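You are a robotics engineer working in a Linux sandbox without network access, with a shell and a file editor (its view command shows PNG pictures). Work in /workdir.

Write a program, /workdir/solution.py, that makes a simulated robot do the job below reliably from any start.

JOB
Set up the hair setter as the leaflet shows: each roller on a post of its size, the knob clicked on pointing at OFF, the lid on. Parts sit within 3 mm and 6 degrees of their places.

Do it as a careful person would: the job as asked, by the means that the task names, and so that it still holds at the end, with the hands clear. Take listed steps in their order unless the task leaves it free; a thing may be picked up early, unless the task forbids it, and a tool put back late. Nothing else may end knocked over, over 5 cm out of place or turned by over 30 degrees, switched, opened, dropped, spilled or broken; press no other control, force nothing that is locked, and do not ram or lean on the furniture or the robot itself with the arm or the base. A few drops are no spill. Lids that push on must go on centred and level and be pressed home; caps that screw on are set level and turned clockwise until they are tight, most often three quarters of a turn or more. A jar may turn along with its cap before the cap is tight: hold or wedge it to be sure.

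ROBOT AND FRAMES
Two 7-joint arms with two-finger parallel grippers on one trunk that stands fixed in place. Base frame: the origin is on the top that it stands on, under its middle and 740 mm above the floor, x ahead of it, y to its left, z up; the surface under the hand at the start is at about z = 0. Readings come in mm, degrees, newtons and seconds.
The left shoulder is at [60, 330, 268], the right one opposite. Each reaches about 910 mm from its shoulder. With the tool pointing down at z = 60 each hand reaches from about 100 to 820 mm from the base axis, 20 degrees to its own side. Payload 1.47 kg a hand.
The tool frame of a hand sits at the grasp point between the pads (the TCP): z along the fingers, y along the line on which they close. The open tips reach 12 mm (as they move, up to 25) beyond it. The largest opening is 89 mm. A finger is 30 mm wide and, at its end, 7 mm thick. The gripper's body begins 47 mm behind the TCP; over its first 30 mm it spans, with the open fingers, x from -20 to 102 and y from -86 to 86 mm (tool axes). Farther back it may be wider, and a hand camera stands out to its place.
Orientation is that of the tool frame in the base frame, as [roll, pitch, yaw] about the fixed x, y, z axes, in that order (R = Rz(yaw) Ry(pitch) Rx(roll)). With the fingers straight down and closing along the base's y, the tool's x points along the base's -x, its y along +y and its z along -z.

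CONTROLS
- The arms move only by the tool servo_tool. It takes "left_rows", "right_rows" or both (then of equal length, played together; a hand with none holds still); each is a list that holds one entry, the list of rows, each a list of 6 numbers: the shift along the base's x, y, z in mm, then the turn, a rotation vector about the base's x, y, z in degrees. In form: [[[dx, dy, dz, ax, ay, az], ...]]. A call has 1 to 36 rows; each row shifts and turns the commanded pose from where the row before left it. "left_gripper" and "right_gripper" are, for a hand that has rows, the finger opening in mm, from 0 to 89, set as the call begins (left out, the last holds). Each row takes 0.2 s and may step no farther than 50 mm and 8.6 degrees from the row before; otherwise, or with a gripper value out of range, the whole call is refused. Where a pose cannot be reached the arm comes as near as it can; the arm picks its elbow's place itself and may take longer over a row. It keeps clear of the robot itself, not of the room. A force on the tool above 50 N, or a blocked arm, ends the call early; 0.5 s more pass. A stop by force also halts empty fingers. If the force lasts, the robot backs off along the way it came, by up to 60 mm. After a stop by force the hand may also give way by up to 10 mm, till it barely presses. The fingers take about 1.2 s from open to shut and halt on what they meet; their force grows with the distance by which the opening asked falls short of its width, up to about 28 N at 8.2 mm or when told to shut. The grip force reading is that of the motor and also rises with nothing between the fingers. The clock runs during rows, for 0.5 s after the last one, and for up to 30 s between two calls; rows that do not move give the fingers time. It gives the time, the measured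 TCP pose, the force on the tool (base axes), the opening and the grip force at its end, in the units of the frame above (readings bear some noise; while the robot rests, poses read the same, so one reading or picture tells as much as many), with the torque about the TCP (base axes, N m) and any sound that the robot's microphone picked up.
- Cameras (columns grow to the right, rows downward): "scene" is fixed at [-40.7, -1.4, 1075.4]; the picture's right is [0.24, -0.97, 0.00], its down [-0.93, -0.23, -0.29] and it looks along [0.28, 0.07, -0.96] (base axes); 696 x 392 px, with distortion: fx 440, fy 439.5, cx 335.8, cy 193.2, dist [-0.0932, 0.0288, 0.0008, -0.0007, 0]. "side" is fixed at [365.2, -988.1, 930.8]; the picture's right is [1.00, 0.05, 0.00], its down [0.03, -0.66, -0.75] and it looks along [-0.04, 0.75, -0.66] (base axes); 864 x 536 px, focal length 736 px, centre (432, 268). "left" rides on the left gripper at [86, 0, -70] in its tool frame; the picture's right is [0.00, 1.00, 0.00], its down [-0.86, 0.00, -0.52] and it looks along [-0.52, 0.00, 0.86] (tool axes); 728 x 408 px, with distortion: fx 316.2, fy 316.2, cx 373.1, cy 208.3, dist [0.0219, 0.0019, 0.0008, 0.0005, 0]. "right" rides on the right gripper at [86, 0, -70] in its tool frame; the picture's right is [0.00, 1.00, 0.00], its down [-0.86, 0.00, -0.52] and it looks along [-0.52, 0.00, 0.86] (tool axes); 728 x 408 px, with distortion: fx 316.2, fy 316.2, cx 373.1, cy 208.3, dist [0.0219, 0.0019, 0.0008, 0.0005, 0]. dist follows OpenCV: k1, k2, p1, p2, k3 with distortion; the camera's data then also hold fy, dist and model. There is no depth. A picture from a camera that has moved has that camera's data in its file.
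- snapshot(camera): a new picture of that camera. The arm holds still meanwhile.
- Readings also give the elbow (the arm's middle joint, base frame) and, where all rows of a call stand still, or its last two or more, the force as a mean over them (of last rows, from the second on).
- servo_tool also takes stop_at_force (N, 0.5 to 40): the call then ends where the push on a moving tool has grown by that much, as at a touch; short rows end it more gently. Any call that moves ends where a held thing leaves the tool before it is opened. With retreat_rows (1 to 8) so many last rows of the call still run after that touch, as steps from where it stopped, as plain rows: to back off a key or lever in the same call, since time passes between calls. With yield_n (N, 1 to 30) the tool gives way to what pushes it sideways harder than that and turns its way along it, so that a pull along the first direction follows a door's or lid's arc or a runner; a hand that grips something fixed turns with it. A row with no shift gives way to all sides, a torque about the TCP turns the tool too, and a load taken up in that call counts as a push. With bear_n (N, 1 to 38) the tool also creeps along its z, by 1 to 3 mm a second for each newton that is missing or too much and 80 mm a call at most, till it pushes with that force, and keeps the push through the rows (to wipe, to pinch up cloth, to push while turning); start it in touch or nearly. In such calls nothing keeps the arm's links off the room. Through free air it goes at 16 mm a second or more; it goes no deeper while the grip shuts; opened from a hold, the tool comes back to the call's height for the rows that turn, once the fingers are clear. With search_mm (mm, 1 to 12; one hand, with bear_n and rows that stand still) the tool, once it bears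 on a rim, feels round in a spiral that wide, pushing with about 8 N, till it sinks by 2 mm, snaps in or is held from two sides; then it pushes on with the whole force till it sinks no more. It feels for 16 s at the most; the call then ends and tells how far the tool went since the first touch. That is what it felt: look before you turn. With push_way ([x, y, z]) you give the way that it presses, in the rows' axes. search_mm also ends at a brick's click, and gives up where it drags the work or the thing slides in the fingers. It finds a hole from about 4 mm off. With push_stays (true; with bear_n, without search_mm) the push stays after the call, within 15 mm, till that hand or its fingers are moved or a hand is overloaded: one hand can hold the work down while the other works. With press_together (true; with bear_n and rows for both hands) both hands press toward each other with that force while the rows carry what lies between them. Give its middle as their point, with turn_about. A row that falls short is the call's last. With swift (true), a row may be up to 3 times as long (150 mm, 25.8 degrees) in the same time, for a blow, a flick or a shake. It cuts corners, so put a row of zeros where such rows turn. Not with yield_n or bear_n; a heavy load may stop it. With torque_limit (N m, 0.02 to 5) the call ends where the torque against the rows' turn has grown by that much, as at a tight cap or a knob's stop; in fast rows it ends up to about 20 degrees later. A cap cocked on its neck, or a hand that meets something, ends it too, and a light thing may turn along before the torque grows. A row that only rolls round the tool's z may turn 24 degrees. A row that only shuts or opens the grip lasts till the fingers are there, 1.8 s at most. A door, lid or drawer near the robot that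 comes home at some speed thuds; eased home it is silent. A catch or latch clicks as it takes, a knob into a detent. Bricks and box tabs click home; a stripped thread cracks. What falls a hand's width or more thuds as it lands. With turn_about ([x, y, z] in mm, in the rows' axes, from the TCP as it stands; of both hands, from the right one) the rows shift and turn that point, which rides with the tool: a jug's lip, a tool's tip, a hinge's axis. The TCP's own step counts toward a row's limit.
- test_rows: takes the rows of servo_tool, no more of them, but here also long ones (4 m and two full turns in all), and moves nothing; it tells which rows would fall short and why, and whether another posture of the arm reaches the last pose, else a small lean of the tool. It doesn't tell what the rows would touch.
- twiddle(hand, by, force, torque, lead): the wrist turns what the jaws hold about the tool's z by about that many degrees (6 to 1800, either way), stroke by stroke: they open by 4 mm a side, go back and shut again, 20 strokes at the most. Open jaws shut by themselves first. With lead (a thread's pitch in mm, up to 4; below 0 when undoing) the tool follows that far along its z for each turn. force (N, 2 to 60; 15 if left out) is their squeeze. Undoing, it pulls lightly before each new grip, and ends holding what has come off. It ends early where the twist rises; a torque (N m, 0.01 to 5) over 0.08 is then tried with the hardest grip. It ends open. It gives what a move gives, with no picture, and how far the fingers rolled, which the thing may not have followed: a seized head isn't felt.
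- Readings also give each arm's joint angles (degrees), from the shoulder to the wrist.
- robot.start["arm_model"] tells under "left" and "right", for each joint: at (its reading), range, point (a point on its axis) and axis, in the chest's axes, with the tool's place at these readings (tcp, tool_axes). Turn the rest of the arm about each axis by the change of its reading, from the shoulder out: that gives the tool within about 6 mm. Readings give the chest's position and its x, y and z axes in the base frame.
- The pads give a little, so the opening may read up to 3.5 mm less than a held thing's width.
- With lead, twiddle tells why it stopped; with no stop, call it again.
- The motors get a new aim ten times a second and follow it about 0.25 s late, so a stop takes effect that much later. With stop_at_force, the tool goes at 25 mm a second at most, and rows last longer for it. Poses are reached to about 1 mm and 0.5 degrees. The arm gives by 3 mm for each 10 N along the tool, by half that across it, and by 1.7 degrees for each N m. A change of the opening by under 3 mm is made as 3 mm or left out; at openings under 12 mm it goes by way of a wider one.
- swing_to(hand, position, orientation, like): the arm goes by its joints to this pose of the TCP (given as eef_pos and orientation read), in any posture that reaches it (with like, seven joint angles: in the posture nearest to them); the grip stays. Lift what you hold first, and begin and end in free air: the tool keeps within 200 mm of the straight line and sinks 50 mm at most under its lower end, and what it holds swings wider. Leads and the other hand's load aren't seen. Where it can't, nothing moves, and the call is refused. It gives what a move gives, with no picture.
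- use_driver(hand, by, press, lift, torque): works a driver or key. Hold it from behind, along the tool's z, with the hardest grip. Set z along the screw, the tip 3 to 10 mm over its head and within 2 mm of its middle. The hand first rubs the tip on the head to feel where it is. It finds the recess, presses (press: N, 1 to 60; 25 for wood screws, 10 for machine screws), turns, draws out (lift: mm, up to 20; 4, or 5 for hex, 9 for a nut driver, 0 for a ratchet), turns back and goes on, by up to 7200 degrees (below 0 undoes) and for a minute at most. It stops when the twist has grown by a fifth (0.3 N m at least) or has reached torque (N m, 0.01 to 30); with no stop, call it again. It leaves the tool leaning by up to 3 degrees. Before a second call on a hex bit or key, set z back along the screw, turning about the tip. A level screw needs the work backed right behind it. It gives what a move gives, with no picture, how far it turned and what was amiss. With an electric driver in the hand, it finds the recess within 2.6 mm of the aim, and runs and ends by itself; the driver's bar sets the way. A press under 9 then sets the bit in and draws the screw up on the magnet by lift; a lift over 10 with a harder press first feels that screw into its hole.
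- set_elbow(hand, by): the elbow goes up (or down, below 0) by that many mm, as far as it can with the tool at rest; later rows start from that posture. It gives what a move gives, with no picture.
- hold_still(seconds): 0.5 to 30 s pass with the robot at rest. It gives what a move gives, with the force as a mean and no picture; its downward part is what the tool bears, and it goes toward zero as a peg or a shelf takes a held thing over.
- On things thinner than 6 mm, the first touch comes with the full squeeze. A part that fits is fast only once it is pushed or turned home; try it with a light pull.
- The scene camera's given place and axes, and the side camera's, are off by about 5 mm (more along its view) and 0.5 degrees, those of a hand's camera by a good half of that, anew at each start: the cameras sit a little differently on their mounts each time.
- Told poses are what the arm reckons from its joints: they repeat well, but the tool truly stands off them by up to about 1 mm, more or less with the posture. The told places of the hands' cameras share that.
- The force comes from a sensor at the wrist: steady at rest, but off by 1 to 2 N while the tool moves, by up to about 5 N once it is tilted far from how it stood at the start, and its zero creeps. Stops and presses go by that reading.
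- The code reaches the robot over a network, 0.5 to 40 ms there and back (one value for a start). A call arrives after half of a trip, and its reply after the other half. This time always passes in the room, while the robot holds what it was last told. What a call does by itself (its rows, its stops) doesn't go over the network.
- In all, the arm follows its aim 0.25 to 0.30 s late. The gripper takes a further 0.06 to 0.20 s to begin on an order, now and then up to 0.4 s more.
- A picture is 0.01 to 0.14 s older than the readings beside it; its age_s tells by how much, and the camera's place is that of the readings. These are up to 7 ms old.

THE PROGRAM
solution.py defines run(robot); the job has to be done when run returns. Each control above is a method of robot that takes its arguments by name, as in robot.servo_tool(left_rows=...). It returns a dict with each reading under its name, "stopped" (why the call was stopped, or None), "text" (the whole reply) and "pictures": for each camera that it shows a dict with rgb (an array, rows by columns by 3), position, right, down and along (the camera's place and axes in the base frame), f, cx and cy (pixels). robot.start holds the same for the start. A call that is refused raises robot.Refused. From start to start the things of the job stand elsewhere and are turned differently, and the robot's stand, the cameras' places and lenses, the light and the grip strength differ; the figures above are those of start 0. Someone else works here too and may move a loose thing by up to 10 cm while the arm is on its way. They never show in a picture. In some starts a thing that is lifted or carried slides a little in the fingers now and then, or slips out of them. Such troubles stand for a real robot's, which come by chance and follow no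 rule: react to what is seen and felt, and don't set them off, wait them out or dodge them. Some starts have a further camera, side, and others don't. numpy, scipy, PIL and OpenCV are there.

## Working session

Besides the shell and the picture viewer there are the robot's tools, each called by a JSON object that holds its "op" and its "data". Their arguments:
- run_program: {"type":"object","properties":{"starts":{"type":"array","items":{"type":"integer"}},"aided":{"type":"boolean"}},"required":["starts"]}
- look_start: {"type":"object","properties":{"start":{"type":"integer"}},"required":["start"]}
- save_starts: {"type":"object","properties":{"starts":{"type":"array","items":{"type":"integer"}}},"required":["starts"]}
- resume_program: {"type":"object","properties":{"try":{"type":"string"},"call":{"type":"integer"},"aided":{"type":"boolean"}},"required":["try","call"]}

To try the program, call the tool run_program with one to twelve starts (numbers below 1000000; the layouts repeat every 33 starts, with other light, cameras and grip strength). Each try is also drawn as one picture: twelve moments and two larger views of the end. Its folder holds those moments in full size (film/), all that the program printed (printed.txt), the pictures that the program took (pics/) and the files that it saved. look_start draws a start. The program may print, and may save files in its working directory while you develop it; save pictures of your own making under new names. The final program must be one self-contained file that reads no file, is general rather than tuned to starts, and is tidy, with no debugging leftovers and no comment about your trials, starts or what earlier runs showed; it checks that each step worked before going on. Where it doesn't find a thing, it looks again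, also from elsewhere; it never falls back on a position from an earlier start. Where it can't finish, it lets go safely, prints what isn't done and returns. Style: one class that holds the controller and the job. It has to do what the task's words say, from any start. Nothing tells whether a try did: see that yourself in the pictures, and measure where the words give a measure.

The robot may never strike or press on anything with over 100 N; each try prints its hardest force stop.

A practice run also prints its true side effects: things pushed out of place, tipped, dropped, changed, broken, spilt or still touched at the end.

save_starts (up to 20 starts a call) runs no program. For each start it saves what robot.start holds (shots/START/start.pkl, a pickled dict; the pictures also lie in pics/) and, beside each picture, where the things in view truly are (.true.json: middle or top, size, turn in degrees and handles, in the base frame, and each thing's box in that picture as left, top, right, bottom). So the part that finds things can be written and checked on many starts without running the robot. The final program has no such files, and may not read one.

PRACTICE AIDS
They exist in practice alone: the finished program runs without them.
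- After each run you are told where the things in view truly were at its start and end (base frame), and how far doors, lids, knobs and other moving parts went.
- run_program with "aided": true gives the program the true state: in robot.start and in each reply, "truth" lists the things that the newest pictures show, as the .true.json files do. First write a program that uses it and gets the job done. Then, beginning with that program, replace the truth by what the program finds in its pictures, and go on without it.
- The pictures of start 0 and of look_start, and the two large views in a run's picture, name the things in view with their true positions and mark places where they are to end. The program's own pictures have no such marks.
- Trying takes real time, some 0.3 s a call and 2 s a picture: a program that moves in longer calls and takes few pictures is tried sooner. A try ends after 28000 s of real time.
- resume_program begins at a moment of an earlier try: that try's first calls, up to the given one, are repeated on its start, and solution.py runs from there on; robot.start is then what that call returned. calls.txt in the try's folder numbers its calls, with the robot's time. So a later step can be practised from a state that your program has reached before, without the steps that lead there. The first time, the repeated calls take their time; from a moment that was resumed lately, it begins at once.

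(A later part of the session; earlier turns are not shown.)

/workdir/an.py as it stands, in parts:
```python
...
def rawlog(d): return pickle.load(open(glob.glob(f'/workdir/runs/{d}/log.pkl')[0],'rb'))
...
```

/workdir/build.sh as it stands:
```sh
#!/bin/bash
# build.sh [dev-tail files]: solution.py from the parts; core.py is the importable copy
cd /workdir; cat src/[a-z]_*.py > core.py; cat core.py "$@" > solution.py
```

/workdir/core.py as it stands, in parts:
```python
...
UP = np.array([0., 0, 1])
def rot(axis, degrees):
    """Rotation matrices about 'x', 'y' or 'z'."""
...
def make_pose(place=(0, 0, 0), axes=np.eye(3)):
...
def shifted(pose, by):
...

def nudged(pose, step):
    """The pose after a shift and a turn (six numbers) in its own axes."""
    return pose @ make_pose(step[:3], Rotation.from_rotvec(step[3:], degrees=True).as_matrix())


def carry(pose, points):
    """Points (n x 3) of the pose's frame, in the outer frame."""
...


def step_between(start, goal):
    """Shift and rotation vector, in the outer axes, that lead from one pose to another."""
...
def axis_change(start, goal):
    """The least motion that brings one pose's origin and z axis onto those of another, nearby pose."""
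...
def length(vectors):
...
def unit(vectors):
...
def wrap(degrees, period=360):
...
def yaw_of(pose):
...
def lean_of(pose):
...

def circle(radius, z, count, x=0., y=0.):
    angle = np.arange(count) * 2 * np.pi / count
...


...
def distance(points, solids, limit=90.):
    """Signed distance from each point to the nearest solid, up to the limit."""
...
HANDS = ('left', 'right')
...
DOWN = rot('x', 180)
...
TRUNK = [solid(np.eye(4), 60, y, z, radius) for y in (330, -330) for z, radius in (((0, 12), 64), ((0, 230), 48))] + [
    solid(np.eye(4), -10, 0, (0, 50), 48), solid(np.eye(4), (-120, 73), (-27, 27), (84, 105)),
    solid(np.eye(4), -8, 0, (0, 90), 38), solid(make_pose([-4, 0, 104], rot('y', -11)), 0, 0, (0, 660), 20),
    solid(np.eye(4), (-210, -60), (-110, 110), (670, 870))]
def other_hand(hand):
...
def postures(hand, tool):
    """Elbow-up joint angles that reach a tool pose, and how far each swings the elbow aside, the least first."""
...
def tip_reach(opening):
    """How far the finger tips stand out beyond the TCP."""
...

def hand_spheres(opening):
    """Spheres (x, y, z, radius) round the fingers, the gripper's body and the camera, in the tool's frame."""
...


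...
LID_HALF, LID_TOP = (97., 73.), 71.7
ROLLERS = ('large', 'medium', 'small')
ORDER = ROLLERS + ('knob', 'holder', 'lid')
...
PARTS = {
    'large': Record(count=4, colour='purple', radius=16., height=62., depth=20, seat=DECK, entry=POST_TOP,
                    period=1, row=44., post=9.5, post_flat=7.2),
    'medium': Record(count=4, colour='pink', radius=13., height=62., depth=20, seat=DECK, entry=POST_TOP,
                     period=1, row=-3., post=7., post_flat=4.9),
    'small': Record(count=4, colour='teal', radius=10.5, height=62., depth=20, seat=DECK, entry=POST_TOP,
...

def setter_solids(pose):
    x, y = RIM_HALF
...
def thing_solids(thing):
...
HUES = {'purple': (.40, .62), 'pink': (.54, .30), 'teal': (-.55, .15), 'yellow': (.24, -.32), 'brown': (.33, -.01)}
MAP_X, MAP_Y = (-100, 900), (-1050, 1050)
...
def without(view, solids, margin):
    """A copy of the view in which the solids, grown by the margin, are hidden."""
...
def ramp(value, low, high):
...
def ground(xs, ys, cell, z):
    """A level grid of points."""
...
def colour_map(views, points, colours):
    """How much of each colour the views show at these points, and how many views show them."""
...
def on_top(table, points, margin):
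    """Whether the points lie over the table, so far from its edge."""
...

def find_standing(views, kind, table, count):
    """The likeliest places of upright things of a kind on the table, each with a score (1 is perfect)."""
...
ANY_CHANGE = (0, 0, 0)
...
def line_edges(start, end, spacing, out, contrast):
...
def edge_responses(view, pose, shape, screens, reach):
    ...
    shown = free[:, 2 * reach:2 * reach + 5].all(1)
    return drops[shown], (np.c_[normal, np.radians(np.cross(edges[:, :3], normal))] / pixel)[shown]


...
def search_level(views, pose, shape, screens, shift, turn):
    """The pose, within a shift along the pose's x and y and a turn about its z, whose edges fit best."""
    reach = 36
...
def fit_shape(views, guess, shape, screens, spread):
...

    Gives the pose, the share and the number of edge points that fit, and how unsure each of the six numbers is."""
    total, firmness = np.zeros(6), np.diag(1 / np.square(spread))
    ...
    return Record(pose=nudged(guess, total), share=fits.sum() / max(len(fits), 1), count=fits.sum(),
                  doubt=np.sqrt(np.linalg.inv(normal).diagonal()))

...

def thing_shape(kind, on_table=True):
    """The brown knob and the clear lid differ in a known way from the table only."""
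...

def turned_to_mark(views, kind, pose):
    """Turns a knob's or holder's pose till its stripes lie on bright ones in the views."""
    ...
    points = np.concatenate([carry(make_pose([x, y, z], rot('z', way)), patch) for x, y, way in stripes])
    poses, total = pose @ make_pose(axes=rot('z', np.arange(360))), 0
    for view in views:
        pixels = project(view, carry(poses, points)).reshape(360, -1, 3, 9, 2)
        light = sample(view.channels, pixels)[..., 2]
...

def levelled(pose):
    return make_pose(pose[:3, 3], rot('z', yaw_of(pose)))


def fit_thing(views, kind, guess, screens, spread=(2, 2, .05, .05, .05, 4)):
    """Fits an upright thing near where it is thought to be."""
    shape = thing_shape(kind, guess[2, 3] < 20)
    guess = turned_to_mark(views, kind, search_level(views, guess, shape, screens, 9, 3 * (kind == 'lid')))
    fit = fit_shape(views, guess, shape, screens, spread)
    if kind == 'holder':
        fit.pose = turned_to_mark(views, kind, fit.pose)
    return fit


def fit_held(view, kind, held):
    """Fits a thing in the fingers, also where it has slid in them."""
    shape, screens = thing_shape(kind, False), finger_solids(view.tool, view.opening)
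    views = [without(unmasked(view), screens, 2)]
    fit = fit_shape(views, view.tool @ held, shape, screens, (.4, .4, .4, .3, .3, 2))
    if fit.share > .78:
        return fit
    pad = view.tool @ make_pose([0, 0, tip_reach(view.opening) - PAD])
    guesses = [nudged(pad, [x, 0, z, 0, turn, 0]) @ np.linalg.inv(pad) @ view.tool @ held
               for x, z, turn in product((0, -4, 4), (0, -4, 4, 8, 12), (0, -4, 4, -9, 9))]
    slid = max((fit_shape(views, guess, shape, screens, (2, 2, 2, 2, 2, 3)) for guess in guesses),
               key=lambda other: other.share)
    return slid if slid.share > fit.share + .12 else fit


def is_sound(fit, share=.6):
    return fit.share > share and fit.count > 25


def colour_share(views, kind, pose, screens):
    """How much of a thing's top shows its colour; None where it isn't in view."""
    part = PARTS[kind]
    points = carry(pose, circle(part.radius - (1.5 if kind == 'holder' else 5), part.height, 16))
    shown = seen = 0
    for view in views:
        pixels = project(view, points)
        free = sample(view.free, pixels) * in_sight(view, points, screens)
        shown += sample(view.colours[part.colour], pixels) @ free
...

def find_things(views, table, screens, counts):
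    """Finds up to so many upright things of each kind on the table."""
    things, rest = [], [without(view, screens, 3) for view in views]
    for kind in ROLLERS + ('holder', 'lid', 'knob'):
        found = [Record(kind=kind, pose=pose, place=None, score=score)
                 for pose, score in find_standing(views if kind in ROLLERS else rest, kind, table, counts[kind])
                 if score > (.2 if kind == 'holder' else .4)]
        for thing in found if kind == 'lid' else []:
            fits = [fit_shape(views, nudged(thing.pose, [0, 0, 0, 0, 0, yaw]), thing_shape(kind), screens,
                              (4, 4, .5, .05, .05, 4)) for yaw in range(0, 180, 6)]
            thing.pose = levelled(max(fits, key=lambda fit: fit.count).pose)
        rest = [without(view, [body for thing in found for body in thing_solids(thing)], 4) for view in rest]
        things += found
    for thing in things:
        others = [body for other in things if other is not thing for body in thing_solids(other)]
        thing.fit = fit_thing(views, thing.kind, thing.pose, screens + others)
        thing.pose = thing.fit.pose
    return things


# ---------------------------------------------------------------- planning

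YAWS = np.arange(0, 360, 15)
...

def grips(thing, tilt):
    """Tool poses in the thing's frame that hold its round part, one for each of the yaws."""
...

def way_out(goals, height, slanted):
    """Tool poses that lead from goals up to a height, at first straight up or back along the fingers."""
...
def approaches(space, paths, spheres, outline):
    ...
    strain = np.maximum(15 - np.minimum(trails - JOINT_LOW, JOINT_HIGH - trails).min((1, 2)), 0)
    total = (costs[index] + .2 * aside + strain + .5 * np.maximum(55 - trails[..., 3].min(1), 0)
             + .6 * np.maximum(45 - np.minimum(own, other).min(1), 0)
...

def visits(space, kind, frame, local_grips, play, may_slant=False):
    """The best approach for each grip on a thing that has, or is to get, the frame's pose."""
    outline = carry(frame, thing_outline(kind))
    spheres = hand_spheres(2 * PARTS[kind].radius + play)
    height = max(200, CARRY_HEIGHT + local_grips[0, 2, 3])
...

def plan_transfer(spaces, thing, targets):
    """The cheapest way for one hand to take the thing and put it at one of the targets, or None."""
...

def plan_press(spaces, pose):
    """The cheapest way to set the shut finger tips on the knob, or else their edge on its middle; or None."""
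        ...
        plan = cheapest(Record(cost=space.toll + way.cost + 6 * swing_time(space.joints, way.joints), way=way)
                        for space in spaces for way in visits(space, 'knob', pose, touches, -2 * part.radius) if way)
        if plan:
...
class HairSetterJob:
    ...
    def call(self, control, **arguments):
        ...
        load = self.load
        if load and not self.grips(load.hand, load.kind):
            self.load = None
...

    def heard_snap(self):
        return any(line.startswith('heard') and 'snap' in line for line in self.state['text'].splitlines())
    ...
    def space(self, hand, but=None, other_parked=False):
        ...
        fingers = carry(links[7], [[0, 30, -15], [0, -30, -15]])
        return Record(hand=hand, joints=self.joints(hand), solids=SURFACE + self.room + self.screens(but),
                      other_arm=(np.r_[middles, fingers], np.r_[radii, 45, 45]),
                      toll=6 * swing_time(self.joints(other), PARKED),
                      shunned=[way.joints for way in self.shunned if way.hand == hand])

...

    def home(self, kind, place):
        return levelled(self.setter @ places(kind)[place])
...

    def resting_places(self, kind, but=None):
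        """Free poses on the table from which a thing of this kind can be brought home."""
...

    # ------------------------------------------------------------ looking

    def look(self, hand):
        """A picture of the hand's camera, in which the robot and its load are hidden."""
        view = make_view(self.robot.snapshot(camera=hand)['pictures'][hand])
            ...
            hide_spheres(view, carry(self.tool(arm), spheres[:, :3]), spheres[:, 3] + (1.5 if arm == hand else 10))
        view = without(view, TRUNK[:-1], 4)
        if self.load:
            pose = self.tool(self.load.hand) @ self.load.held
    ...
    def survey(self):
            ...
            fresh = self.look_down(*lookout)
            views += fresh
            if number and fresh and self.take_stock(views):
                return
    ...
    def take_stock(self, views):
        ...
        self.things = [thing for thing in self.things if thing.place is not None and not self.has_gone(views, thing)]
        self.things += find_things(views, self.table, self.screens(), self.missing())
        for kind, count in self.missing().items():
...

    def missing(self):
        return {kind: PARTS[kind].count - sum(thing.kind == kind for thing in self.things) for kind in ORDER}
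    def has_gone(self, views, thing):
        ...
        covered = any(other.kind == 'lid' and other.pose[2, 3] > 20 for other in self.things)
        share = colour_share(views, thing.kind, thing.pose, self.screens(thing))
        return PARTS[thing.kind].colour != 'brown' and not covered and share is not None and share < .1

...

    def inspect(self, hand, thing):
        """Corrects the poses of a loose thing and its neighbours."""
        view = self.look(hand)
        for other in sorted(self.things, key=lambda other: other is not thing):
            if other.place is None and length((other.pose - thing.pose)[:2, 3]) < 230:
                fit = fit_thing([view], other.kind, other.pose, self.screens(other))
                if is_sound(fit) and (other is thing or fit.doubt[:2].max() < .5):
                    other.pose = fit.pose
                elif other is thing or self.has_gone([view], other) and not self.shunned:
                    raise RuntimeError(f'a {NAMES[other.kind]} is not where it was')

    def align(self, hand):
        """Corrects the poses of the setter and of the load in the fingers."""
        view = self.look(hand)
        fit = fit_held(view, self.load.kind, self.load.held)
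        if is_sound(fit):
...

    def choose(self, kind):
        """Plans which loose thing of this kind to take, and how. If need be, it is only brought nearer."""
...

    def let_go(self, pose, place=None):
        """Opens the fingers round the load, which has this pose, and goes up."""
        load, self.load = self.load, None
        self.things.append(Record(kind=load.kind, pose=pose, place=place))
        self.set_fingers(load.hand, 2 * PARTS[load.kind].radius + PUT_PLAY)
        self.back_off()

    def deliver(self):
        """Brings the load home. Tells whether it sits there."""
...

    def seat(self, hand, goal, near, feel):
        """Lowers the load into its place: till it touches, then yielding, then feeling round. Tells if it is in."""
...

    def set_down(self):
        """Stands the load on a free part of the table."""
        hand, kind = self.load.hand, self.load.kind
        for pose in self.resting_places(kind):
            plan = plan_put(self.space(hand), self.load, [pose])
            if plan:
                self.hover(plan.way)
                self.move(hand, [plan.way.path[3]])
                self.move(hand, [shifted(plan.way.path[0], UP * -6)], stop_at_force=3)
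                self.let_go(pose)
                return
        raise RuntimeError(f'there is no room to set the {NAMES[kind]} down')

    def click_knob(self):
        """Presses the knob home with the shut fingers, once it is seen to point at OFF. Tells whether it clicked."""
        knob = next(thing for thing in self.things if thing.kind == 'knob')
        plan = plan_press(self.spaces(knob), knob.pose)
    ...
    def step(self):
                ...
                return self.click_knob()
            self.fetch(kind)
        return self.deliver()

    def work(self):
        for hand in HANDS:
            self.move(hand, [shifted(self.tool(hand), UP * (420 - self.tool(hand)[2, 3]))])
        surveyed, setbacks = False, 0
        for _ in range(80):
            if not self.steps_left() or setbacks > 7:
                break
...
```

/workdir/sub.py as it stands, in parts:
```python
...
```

```bash
cd /workdir && export OMP_NUM_THREADS=1; rm -rf tmp/src_v1; cp -r src tmp/src_v1; python - <<'EOF'
from sub import *
between('a_geom','def nudged','def carry','''def nudged(pose, step):
    """The pose after a shift and a turn about its origin (six numbers), both in the outer axes."""
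    return make_pose(pose[:3, 3] + step[:3], Rotation.from_rotvec(step[3:], degrees=True).as_matrix() @ pose[:3, :3])


''')
sub('a_geom','''def circle(''','''def levelled(pose):
    return make_pose(pose[:3, 3], rot('z', yaw_of(pose)))


def unrolled(pose):
    """A lying thing's pose, turned about its axis till x points down. Other poses stay as they are."""
    if abs(pose[2, 2]) > .9:
        return pose
    return pose @ make_pose(axes=rot('z', np.degrees(np.arctan2(-pose[2, 1], -pose[2, 0]))))


def circle(''')
sub('b_things','''def setter_solids(''','''def flipped(kind):
    """The pose, in a thing's own frame, at which it fills the same room with its ends swapped."""
    return make_pose(UP * PARTS[kind].height, DOWN)


def leaning_pose(kind, middle, lean, yaw):
    """The pose of a thing that leans so far toward the yaw. If its middle has no z, it rests on the table."""
    part = PARTS[kind]
    middle = [*middle, part.radius if lean == 90 else part.height / 2][:3]
    return make_pose(middle, rot('z', yaw) @ rot('y', lean)) @ make_pose(-UP * part.height / 2)


def setter_solids(''')
sub('d_fit','''    return drops[shown], (np.c_[normal, np.radians(np.cross(edges[:, :3], normal))] / pixel)[shown]
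''','''    motion = np.stack([normal, np.radians(np.cross(edges[:, :3], normal))], 1) @ pose[:3, :3].T
    return drops[shown], (motion.reshape(-1, 6) / pixel)[shown]
''')
sub('d_fit','''within a shift along the pose's x and y and a turn about its z, whose''','''within a level shift and a turn about the vertical, whose''')
sub('d_fit','''    Gives the pose, the share and the number of edge points that fit, and how unsure each of the six numbers is."""''','''    Gives the pose, the share and the count of edge points that fit, the merit (that count less the others), and the
    doubt in each of the six ways."""''')
sub('d_fit','''                  doubt=np.sqrt(''','''                  merit=2 * fits.sum() - len(fits), doubt=np.sqrt(''')
between('d_fit','def levelled','def fit_thing','')
between('d_fit','def thing_shape','def turned_to_mark','''def thing_shape(kind, on_table):
    """A thing's outline, and the marks on the end that faces the eye."""
    part = PARTS[kind]
    hue = np.r_[6 * unit(np.array(HUES[part.colour])), 0]
    radius, top = part.radius - {'knob': .6, 'holder': .1, 'lid': 1.2}.get(kind, .25), part.height - .2

    def shape(_, eye):
        outline = cylinder_edges(eye, radius, 1 if kind == 'holder' else 0, top, hue, 2.)
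        brim = ring_edges(radius, top * (eye[2] > 0), 30, hue / 2 + (0, 0, 4))
        near = brim[:, 6:8] @ eye[:2] > radius
        above, below = [], []
        if kind in ROLLERS:
            outline[outline[:, 5] != 0, :2] *= 1 - .5 / radius
            above = [ring_edges(3, top + .3, 20, (0, 0, 2) - hue / 2), brim[near]]
            below = [ring_edges(part.post + 1.5, 0, 20, (0, 0, -4) - hue / 2), brim[near]]
        elif kind == 'holder':
            above = [ring_edges(22, top, 40, (0, 0, -4))]
        elif kind == 'knob':
            outline[:, 9:] = np.where(outline[:, 2:3] < top, (4, 0, -3), (10, 0, -1))
            above = [line_edges((2, y, top + .7), (13, y, top + .7), 1, (0, y, 0), (0, 0, 3)) for y in (1.6, -1.6)]
        else:
            box = box_edges(eye, (-LID_HALF[0], -LID_HALF[1], -.5), (*LID_HALF, LID_TOP), 1.5, (14, 4, -3), 4.)
            foot = ring_edges(14.2, LID_TOP + .7, 40, (6, 0, -2))
            outline = np.concatenate([box[on_table | (box[:, 2] > LID_TOP - 3)], foot[foot[:, 6:8] @ unit(eye[:2]) > .3],
                                      ring_edges(radius, top, 30, (6, 0, -1))[~near]])
        if part.colour == 'brown' and not on_table:
            outline[:, 9:] = ANY_CHANGE
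        return np.concatenate([outline] + (above if eye[2] > top + 25 else below if eye[2] < -25 else []))
    return shape


''')
sub('d_fit','''    poses, total = pose @ make_pose(axes=rot('z', np.arange(360))), 0
    for view in views:
''','''    poses, total = pose @ make_pose(axes=rot('z', np.arange(360))), np.zeros(360)
    for view in [view for view in views if (np.linalg.inv(pose) @ view.pose)[2, 3] > z]:
''')
between('d_fit','def fit_thing','def fit_held','''def fit_thing(views, kind, guess, screens, spread=(2, 2, .05, .05, .05, 4)):
    """Fits a thing near where it is thought to be."""
    shape = thing_shape(kind, guess[2, 3] < 5)
    guess = turned_to_mark(views, kind, search_level(views, guess, shape, screens, 9, 3 * (kind == 'lid')))
    fit = fit_shape(views, guess, shape, screens, spread)
    fit.pose = unrolled(turned_to_mark(views, kind, fit.pose) if kind == 'holder' else fit.pose)
    return fit


def best_fit(fits):
    return max(fits, key=lambda fit: fit.merit)


def fit_either_way(views, kind, guess, screens):
    """Fits a thing, with its ends swapped if its marks clearly say so."""
    fit = fit_thing(views, kind, guess, screens)
    if kind == 'lid':
        return fit
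    other = fit_thing(views, kind, fit.pose @ flipped(kind), screens)
    return other if other.merit > fit.merit + 10 else fit


def fit_fallen(views, kind, spot, screens):
    """Fits a thing at a spot: as resting on the table in any way, or else as leaning anyhow."""
    stances = [(0, 0), (180, 0)] + [(90, yaw) for yaw in range(0, 360, 15)]
    fit = best_fit(fit_thing(views, kind, leaning_pose(kind, spot[:2], *stance), screens) for stance in stances)
    if is_sound(fit, .8):
        return fit
    stances = [(lean, yaw) for lean in range(0, 181, 18)
               for yaw in np.linspace(0, 360, int(20 * np.sin(np.radians(lean))) + 2)[1:]]
    loose = (5, 5, 5, 10, 10, 10)
    free = best_fit(fit_thing(views, kind, leaning_pose(kind, spot, *stance), screens, loose) for stance in stances)
    free = best_fit(fit_thing(views, kind, pose, screens, loose) for pose in (free.pose, free.pose @ flipped(kind)))
    return free if free.share > fit.share + .1 else fit


''')
sub('d_fit',"nudged(pad, [x, 0, z, 0, turn, 0]) @ np.linalg.inv(pad)","pad @ make_pose([x, 0, z], rot('y', turn)) @ np.linalg.inv(pad)")
between('d_fit','def find_things',None,'''def find_things(views, table, screens, counts):
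    """Finds up to so many upright things of each kind on the table. Each is sure if its edges bear it out."""
    things, rest = [], [without(view, screens, 3) for view in views]
    for kind in ROLLERS + ('holder', 'lid', 'knob'):
        found = [Record(kind=kind, pose=pose, place=None)
                 for pose in find_standing(views if kind in ROLLERS else rest, kind, table, screens, counts[kind])]
        for thing in found if kind == 'lid' else []:
            thing.pose = best_fit(fit_shape(views, nudged(thing.pose, [0, 0, 0, 0, 0, yaw]), thing_shape(kind, True),
                                            screens, (4, 4, .05, .05, .05, 4)) for yaw in range(0, 180, 6)).pose
        rest = [without(view, [body for thing in found for body in thing_solids(thing)], 4) for view in rest]
        things += found
    for thing in things:
        others = [body for other in things if other is not thing for body in thing_solids(other)]
        fits = [fit_thing([view], thing.kind, thing.pose, screens + others) for view in views]
        thing.sure = sum(fit.merit for fit in fits) >= .5 * sum(fit.count for fit in fits)
        thing.ratio = sum(fit.merit for fit in fits) / max(1, sum(fit.count for fit in fits))
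        if is_sound(best_fit(fits)):
            thing.pose = best_fit(fits).pose
    return things


''')
between('c_vision','def find_standing',None,'''def far_colour(kind):
    """From afar, a small brown thing shows only as dull."""
    return {'brown': 'dull'}.get(PARTS[kind].colour, PARTS[kind].colour)


def find_standing(views, kind, table, solids, count):
    """The poses of up to so many upright things of a kind on the table, beside the solids."""
    if not count:
        return []
    part, cell = PARTS[kind], 4
    heights = np.linspace(LID_TOP + 4 if kind == 'lid' else 4, part.height - 2, 4)
    (own, bare, tint), seen = (np.mean(layers, 0) for layers in zip(*[
        colour_map(views, ground(MAP_X, MAP_Y, cell, z), (far_colour(kind), 'table', 'tint')) for z in heights]))
    far = length(ground((-68, 69), (-68, 69), cell, 0))

    def mean(layer, inner, outer):
        weights = ramp(far, inner - 3, inner) * ramp(far, outer + 2, outer - 2)
        return cv2.filter2D(layer, -1, weights / weights.sum())
    score = mean(own - bare, 0, part.radius) - .7 * mean(own, part.radius + 8, part.radius + 16)
    if kind == 'lid':
        score = .7 * score + .5 * mean(tint, 25, 66)
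    points = ground(MAP_X, MAP_Y, cell, 0)
    score[~on_top(table, points, 5) | (seen < .5) | (distance(points + 20 * UP, solids[:1]) < 0)] = -1
    found = []
    while len(found) < count and score.max() > (.2 if kind == 'holder' else .4):
        point = points[np.unravel_index(score.argmax(), score.shape)]
        found.append(make_pose(point))
        score[length(points - point) < 2 * part.radius + 4] = -1
    return found


def colour_spot(views, kind, table, xs=MAP_X, ys=MAP_Y):
    """The middle of the spot over the table at which the views agree best on a kind's colour, or None."""
    points = np.stack([ground(xs, ys, 4, z) for z in range(6, 125, 9)])
    votes = []
    for layer in points:
        (own, bare), seen = colour_map(views, layer, (far_colour(kind), 'table'))
        votes.append(cv2.GaussianBlur((1.3 * own - .7 * bare - .3) * seen, (0, 0), 1.2))
    votes = np.array(votes) * on_top(table, points, 0) * (1 - points[..., 2] / 600)
    if votes.max() < .5:
        return None
    peak = points[np.unravel_index(votes.argmax(), votes.shape)]
    near = (length(points - peak) < max(PARTS[kind].height - 10, 30)) & (votes > .6 * votes.max())
    return points[near].mean(0)


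''')
between('e_plan','def grips','def way_out','''def all_round(grip, width, toll):
    """A set of grips: a tool pose in a thing's frame, turned about the thing's axis by each of the yaws."""
    return Record(poses=make_pose(axes=rot('z', YAWS)) @ grip, width=width, toll=toll)


def end_grips(thing):
    """Sets of grips on a thing's top end (on its other end, if that is up), ever more tilted from its axis."""
    part, lean = PARTS[thing.kind], lean_of(thing.pose)
    for tilt in TILTS:
        pad = make_pose(UP * (part.height - part.depth + PAD), DOWN @ rot('y', tilt))
        corners = carry(pad, [[15, 0, PAD], [-15, 0, PAD]])
        off_table = [0, 0, max(0, 4 - corners[:, 2].min())]
        if lean > 50:
            off_table[0] = -np.sign(tilt) * max(0, np.abs(corners[:, 0]).max() + 3 - part.radius)
        grip = shifted(pad @ make_pose([0, 0, PAD - tip_reach(2 * part.radius)]), off_table)
        yield all_round(flipped(thing.kind) @ grip if lean > 115 else grip, 2 * part.radius,
                        abs(abs(tilt) - 50) if lean > 50 else abs(tilt) * (.6 + abs(tilt) / 75))


def side_grips(thing):
    """Sets of grips square to a lying thing's axis: across it, or else by its two ends."""
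    part = PARTS[thing.kind]
    for turn, shift in product((0, 180, 90, 270), (0, -1, 1)):
        width, step = (part.height, 9) if turn % 180 else (2 * part.radius, part.height / 3)
        tips = make_pose([min(part.radius - 3.5, 10), 0, part.height / 2], rot('y', 90) @ rot('z', turn))
        yield all_round(tips @ make_pose([shift * step, 0, -tip_reach(width)]), width, turn % 180 / 9 + 5 * abs(shift))


''')
between('e_plan','def visits','    outline = carry(frame','''def visits(space, kind, frame, local_grips, opening, may_slant=False):
    """The best approach for each grip on a thing that has, or is to get, the frame's pose."""
''')
sub('e_plan',"hand_spheres(2 * PARTS[kind].radius + play)","hand_spheres(opening)")
sub('e_plan',"touches, -2 * part.radius)","touches, 0)")
sub('e_plan',".5 * np.maximum(55 - trails[..., 3].min(1), 0)",".7 * np.maximum(70 - trails[..., 3].min(1), 0)")
between('e_plan','def plan_transfer','def plan_press','''def plan_transfer(spaces, thing, grip_sets, targets, period):
    """The cheapest way to take the thing so that the same hand can put it at one of the targets, or None."""
    best = Record(cost=np.inf)
    for grips, space in product(sorted(grip_sets, key=lambda grips: grips.toll), spaces):
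        toll = space.toll + grips.toll
        if toll + 15 > best.cost:
            continue
        takes = visits(space, thing.kind, thing.pose, grips.poses, grips.width + TAKE_PLAY, grips.toll > 0)
        for target in targets:
            if toll + min([take.cost for take in takes if take], default=np.inf) + 12 >= best.cost:
                break
            puts = visits(space, thing.kind, target, grips.poses, grips.width + PUT_PLAY)
            for (i, take), (j, put) in product(enumerate(takes), enumerate(puts)):
                if take and put and (YAWS[i] - YAWS[j]) % period == 0:
                    cost = (toll + take.cost + put.cost + 2 * swing_time(space.joints, take.joints)
                            + 3 * swing_time(take.joints, put.joints))
                    if cost < best.cost:
                        best = Record(cost=cost, thing=thing, way=take, width=grips.width, targets=targets)
    return best if best.cost < np.inf else None


def plan_put(space, load, targets, period):
    """The cheapest way to bring what a hand holds to one of the targets, or None."""
    turns = make_pose(axes=rot('z', YAWS[YAWS % period == 0]))
    grips = turns @ np.linalg.inv(load.held)
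    return cheapest(Record(cost=way.cost + 3 * swing_time(space.joints, way.joints), way=way, index=index, turn=turn)
                    for index, target in enumerate(targets)
                    for way, turn in zip(visits(space, load.kind, target, grips, load.width + PUT_PLAY), turns) if way)


''')
# ---- job
sub('f_job',"not self.grips(load.hand, load.kind):","not self.grips(load.hand, load.width):")
between('f_job',"    def grips(","    def heard_snap",'''    def grips(self, hand, width):
        return abs(self.opening(hand) - width + 1) < 4

''')
sub('f_job',"toll=6 * swing_time(self.joints(other), PARKED),\n                      shunned=[way.joints for way in self.shunned if way.hand == hand])","toll=3 * swing_time(self.joints(other), PARKED) + 5 * len(shunned), shunned=shunned)")
sub('f_job',"""        return Record(hand=hand, joints=self.joints(hand), solids=SURFACE""","""        shunned = [way.joints for way in self.shunned if way.hand == hand]
        return Record(hand=hand, joints=self.joints(hand), solids=SURFACE""")
between('f_job',"    def resting_places","    # ------------------------------------------------------------ looking",'''    def resting_poses(self, thing, lean):
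        """Poses, upright or lying, on free parts of the table other than where the thing is."""
        points = ground((180, 520), (-640, 641), 20, 25).reshape(-1, 3)
        size = np.hypot(*LID_HALF) if thing.kind == 'lid' else 35
        room = distance(points, self.room + self.screens(thing) + TRUNK, size + 110) - size
        free = (room > 8) & on_top(self.table, points, size + 60) & (length((points - thing.pose[:3, 3])[:, :2]) > 70)
        worth, chosen = room - .12 * length(points - [340, 0, 25]), []
        while free.any() and len(chosen) < 4:
            chosen.append(points[free][worth[free].argmax()])
            free &= length(points - chosen[-1]) > 150
        return [leaning_pose(thing.kind, point[:2], lean, yaw) for point in chosen for yaw in (YAWS[::6] if lean else [0])]

''')
sub('f_job',"        view = without(view, TRUNK[:-1], 4)\n","")
sub('f_job',"in which the robot and its load are hidden","in which the arms and their load are hidden")
sub('f_job',"            views += fresh\n","            views += [without(view, TRUNK[:-1], 4) for view in fresh]\n")
between('f_job',"        self.things += find_things(","    def missing",'''        found = find_things(views, self.table, self.screens(), self.missing())
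        unsure = [thing for thing in found if thing.kind != 'lid' and self.shunned and not thing.sure]
        self.things += [thing for thing in found if not any(thing is other for other in unsure)]
        for kind in ORDER:
            while self.missing()[kind] and self.find_stray(views, kind):
                pass
        for thing in unsure:
            if self.missing()[thing.kind] and distance(carry(thing.pose, [10 * UP]), self.thing_solids())[0] > 8:
                self.things.append(thing)
        return leaflet and not any(self.missing().values())

    def find_stray(self, views, kind):
        """Looks for a thing that doesn't stand on the table: at its places, then anywhere. Tells if it found one."""
        def unexplained(some):
            known = self.screens() if PARTS[kind].colour == 'brown' else self.thing_solids()
            return [without(view, known, 4) for view in some]
        pose = next((pose for pose in self.targets(kind) if shows_at(unexplained(views) if kind in ROLLERS else views, kind, pose)), None)
        spot = colour_spot(unexplained(views), kind, self.table) if pose is None and kind != 'lid' else None
        near = [] if spot is None else self.look_round(spot)
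        if near:
            spot = colour_spot(unexplained(near), kind, self.table, *(spot[:2, None] + (-90, 90)))
        if near and spot is not None:
            fit = fit_fallen(near, kind, spot, self.screens() + TRUNK)
            pose = fit.pose if is_sound(fit) else None
        if pose is not None:
            self.things.append(Record(kind=kind, pose=pose, place=None))
        return pose is not None

    def look_round(self, spot):
        """Slanting pictures of a spot from near by, from up to three sides."""
        hand = HANDS[int(spot[1] < 0)]
        self.park(other_hand(hand))
        self.set_fingers(hand, 89)
        tools = make_pose([*spot[:2], 185], rot('z', YAWS[::2]) @ DOWN) @ make_pose([90 - .7 * spot[2], 0, 0])
        options = [(yaw, joints) for yaw, tool in zip(YAWS[::2], tools) for joints in postures(hand, tool)[0][:1]]
        views = []
        while options and len(views) < 3:
            options.sort(key=lambda option: swing_time(self.joints(hand), option[1]))
            yaw, joints = options.pop(0)
            if self.travel(hand, joints):
                views.append(self.look(hand))
                options = [option for option in options if abs(wrap(option[0] - yaw, 180)) > 45]
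        return views

''')
between('f_job',"    def inspect","    def align",'''    def inspect(self, hand, thing):
        """Corrects the poses of a loose thing and its neighbours."""
        view = self.look(hand)
        fit = fit_either_way([view], thing.kind, thing.pose, self.screens(thing) + TRUNK)
        if not is_sound(fit):
            raise RuntimeError(f'a {NAMES[thing.kind]} is not where it was')
        thing.pose = fit.pose
        for other in self.neighbours(thing, 230):
            fit = fit_thing([view], other.kind, other.pose, self.screens(other) + TRUNK)
            if is_sound(fit, .75) and fit.doubt[:2].max() < .5:
                other.pose = fit.pose
            elif self.has_gone([view], other) and not self.shunned:
                raise RuntimeError(f'a {NAMES[other.kind]} is not where it was')

''')
sub('f_job',"share = colour_share(views, thing.kind, thing.pose, self.screens(thing))\n","share = colour_share(views, thing.kind, thing.pose, self.screens(thing) + TRUNK)\n")
sub('f_job','''    def home(self''','''    def neighbours(self, thing, reach):
        return [other for other in self.things
                if other is not thing and other.place is None and length((other.pose - thing.pose)[:2, 3]) < reach]

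    def home(self''')
between('f_job',"    def choose","    def seat",'''    def detours(self, things):
        """Plans that leave one of the things better placed: upright, or else lying in the open, or else unhindered."""
        for thing in things + [other for thing in things for other in self.neighbours(thing, 110)]:
            lean = lean_of(thing.pose)
            options = [(end_grips, 90 if lean > 115 else 0)] + [(side_grips, 90)] * (30 < lean < 150).item()
            for grip_sets, goal_lean in options:
                yield plan_transfer(self.spaces(thing), thing, grip_sets(thing), self.resting_poses(thing, goal_lean), 1)

    def choose(self, kind):
        """Plans which thing to take, and how. Also tells whether it goes straight home."""
        loose = [thing for thing in self.things if thing.kind == kind and thing.place is None]
        if not loose:
            raise RuntimeError(f'a {NAMES[kind]} is not to be seen')
        fallen = [thing for thing in loose if lean_of(thing.pose) > 25]
        plan = next(filter(None, self.detours(fallen)), None)
        if plan:
            return plan, False
        plan = cheapest(plan_transfer(self.spaces(thing), thing, end_grips(thing), self.targets(kind), PARTS[kind].period)
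                        for thing in loose if lean_of(thing.pose) <= 25)
        if plan:
            return plan, True
        plan = next(filter(None, self.detours(loose)), None)
        if plan:
            return plan, False
        raise RuntimeError(f'there is no way to bring a {NAMES[kind]} home')

    def fetch(self, kind):
        """Takes the thing that is next, and lifts it."""
        for _ in range(4):
            plan, direct = self.choose(kind)
            thing, way, hand, wide = plan.thing, plan.way, plan.way.hand, plan.width + TAKE_PLAY
            planned, path = thing.pose, way.path
            self.hover(way, wide)
            self.inspect(hand, thing)
            if (length(step_between(planned, thing.pose)[3:]) < 10
                    and self.adopt(axis_change(planned, thing.pose) @ path, wide, thing)):
                break
        else:
            raise RuntimeError(f'the fingers have no room round a {NAMES[thing.kind]}')
        self.move(hand, way.path[(7, 4, 3),], rest=1)
        self.inspect(hand, thing)
        if thing.pose[:3, 2] @ planned[:3, 2] < .9:
            raise RuntimeError(f'a {NAMES[thing.kind]} lies the other way round')
        way.path = axis_change(planned, thing.pose) @ path
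        self.move(hand, way.path[(3, 0),], stop_at_force=4)
        if length((self.tool(hand) - way.path[0])[:3, 3]) > 3:
            raise RuntimeError('the fingers have met something')
        self.set_fingers(hand, plan.width - 10)
        if not self.grips(hand, plan.width):
            self.set_fingers(hand, wide)
            raise RuntimeError(f'the fingers have missed the {NAMES[thing.kind]}')
        into_tool = np.linalg.inv(self.tool(hand))
        centred = shifted(into_tool @ thing.pose, [0, -(into_tool @ way.path[0])[1, 3], 0])
        self.load = Record(hand=hand, kind=thing.kind, width=plan.width, held=centred, pose=thing.pose,
                           detour=[] if direct else plan.targets)
        self.things = [other for other in self.things if other is not thing]
        self.clicked &= thing.kind != 'knob'
        self.back_off()

    def let_go(self, place=None):
        """Opens the fingers round the load, which stands at that place or on the table, and goes up."""
        load, self.load = self.load, None
        pose = unrolled(self.tool(load.hand) @ load.held) if place is None else self.home(load.kind, place)
        self.things.append(Record(kind=load.kind, pose=pose, place=place))
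        self.set_fingers(load.hand, load.width + PUT_PLAY)
        self.back_off()

    def deliver(self):
        """Brings the load home. Tells whether it sits there."""
        hand, kind = self.load.hand, self.load.kind
        part = PARTS[kind]
        near = part.entry - part.seat + 20
        for attempt in range(4):
            plan = plan_put(self.space(hand), self.load, self.targets(kind), part.period)
            if not plan:
                break
            place = self.open_places(kind)[plan.index]

            def goal():
                return self.home(kind, place) @ plan.turn @ np.linalg.inv(self.load.held)
            self.hover(plan.way)
            self.align(hand)
            if not self.adopt(way_out(goal(), plan.way.path[-1, 2, 3], False), self.load.width + PUT_PLAY):
                continue
            self.move(hand, [plan.way.path[-1], shifted(goal(), UP * near)], rest=1)
            self.align(hand)
            seated = self.seat(hand, goal(), near, feel=attempt > 0)
            plan.way.path = way_out(self.tool(hand), plan.way.path[-1, 2, 3], False)
            if seated:
                self.let_go(self.home(kind, place), place)
                return self.confirm(hand, self.things[-1])
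            self.back_off()
        self.set_down()
        return False

''')
between('f_job',"    def let_go","    def deliver",'''    def let_go(self, pose, place=None):
        """Opens the fingers round the load, which has this pose, and goes up."""
        load, self.load = self.load, None
        self.things.append(Record(kind=load.kind, pose=pose, place=place))
        self.set_fingers(load.hand, load.width + PUT_PLAY)
        self.back_off()

''')
between('f_job',"    def set_down","    def click_knob",'''    def set_down(self):
        """Puts the load on a free part of the table, or else back where it was."""
        load = self.load
        for targets in (load.detour or self.resting_poses(load, 0), [load.pose]):
            plan = plan_put(self.space(load.hand), load, targets, 1)
            if plan:
                self.hover(plan.way)
                if not self.adopt(plan.way.path, load.width + PUT_PLAY):
                    continue
                self.move(load.hand, [plan.way.path[3]])
                self.move(load.hand, [shifted(plan.way.path[0], UP * -5)], stop_at_force=3)
                self.let_go(unrolled(targets[plan.index] @ plan.turn))
                return
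        raise RuntimeError(f'there is no room to set the {NAMES[load.kind]} down')

''')
sub('f_job',"""            self.fetch(kind)
        return self.deliver()
""","""            self.fetch(kind)
        if self.load.detour:
            self.set_down()
            return False
        return self.deliver()
""")
sub('f_job',"setbacks > 7","setbacks > 11")
EOF
./build.sh rec.py dbg_tail.py
cat > t7.py <<'EOF'
from an import *
import time
for d in sys.argv[1:]:
    L=rawlog(d)
    for i in [i for i,e in enumerate(L) if e[0]=='note' and e[1]['tag']=='survey'][:2]:
        j,V=at(L,snaps(L,i)[:4]); t0=time.time()
        if j.load: continue
        j.look_round=lambda s:print('   spot',s) or []
        V=[without(v,TRUNK[:-1],4) for v in V]; ok=j.take_stock(V); tr=[t for v in V for t in v.truth or []]
        print(d,i,bool(ok),'%.1fs'%(time.time()-t0),' '.join('%s:%.0f/%.2f'%(t.kind[:2],length(near(tr,t.pose,t.kind)[:3]),t.ratio) for t in j.things if t.place is None and tr))
EOF
python t7.py 014_start{22,9,6} > tmp/o.txt & python t7.py 014_start{11,1,29} 013_start2; wait; cat tmp/o.txt
```

```text
014_start11 3 True 5.2s la:2/1.00 la:1/0.94 la:2/1.00 la:1/0.90 me:2/1.00 me:2/1.00 me:1/1.00 me:1/0.99 sm:0/0.98 sm:3/1.00 sm:3/0.99 sm:1/1.00 ho:3/1.00 li:1/0.96 kn:1/0.94
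014_start1 3 True 4.8s la:2/1.00 la:3/1.00 la:2/0.92 la:2/1.00 me:1/1.00 me:2/0.99 me:2/0.99 me:2/1.00 sm:1/1.00 sm:2/1.00 sm:1/1.00 sm:2/1.00 ho:6/1.00 li:1/0.91 kn:8/1.00
014_start1 112 True 4.7s la:3/0.98 la:2/0.91 me:1/1.00 me:2/0.98 me:2/0.99 me:2/1.00 sm:1/1.00 sm:1/1.00 sm:2/1.00 sm:2/1.00 ho:6/1.00 li:1/0.93 kn:8/1.00
014_start29 3 True 5.1s la:3/0.98 la:1/0.98 la:2/0.94 la:2/0.99 me:2/1.00 me:2/1.00 me:2/1.00 me:2/0.99 sm:2/1.00 sm:2/0.99 sm:2/0.99 sm:2/0.99 ho:1/1.00 li:1/0.98 kn:1/1.00
013_start2 3 True 6.0s la:5/1.00 la:5/0.95 la:6/1.00 la:6/0.95 me:6/0.98 me:6/0.99 me:6/0.99 me:5/1.00 sm:2/1.00 sm:2/1.00 sm:6/0.96 sm:6/0.97 ho:7/1.00 li:6/0.91 kn:7/1.00
013_start2 150 True 5.5s la:6/0.96 me:2/0.99 me:6/1.00 me:2/1.00 me:5/1.00 sm:6/1.00 sm:2/0.99 sm:6/0.95 sm:6/0.98 ho:7/1.00 li:6/0.94 kn:7/1.00
014_start22 3 True 5.0s la:4/1.00 la:5/1.00 la:2/0.99 la:1/0.89 me:1/1.00 me:5/0.95 me:5/0.99 me:1/0.95 sm:1/1.00 sm:4/0.99 sm:4/0.99 sm:2/1.00 ho:0/1.00 li:9/0.98 kn:8/0.98
   spot [395.75 160.17  21.44]
014_start22 40 False 5.1s la:5/1.00 la:2/0.98 la:1/0.91 me:1/1.00 me:4/0.95 me:5/0.98 me:1/0.95 sm:1/1.00 sm:4/0.99 sm:4/1.00 sm:2/1.00 ho:1/1.00 li:9/0.98 kn:9/1.00
014_start9 3 True 4.9s la:1/0.99 la:1/1.00 la:1/1.00 la:2/0.99 me:2/1.00 me:1/1.00 me:1/1.00 me:1/1.00 sm:1/1.00 sm:0/1.00 sm:1/1.00 sm:1/1.00 ho:1/1.00 li:1/0.95 kn:2/0.98
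014_start6 3 True 4.9s la:2/1.00 la:1/0.99 la:1/0.99 la:1/0.92 me:1/0.97 me:1/1.00 me:1/0.95 me:1/1.00 sm:2/1.00 sm:1/0.94 sm:0/0.96 sm:1/0.96 ho:2/1.00 li:2/0.96 kn:1/1.00
014_start6 443 True 4.6s sm:0/0.96 ho:2/1.00 li:2/0.97 kn:1/1.00
```

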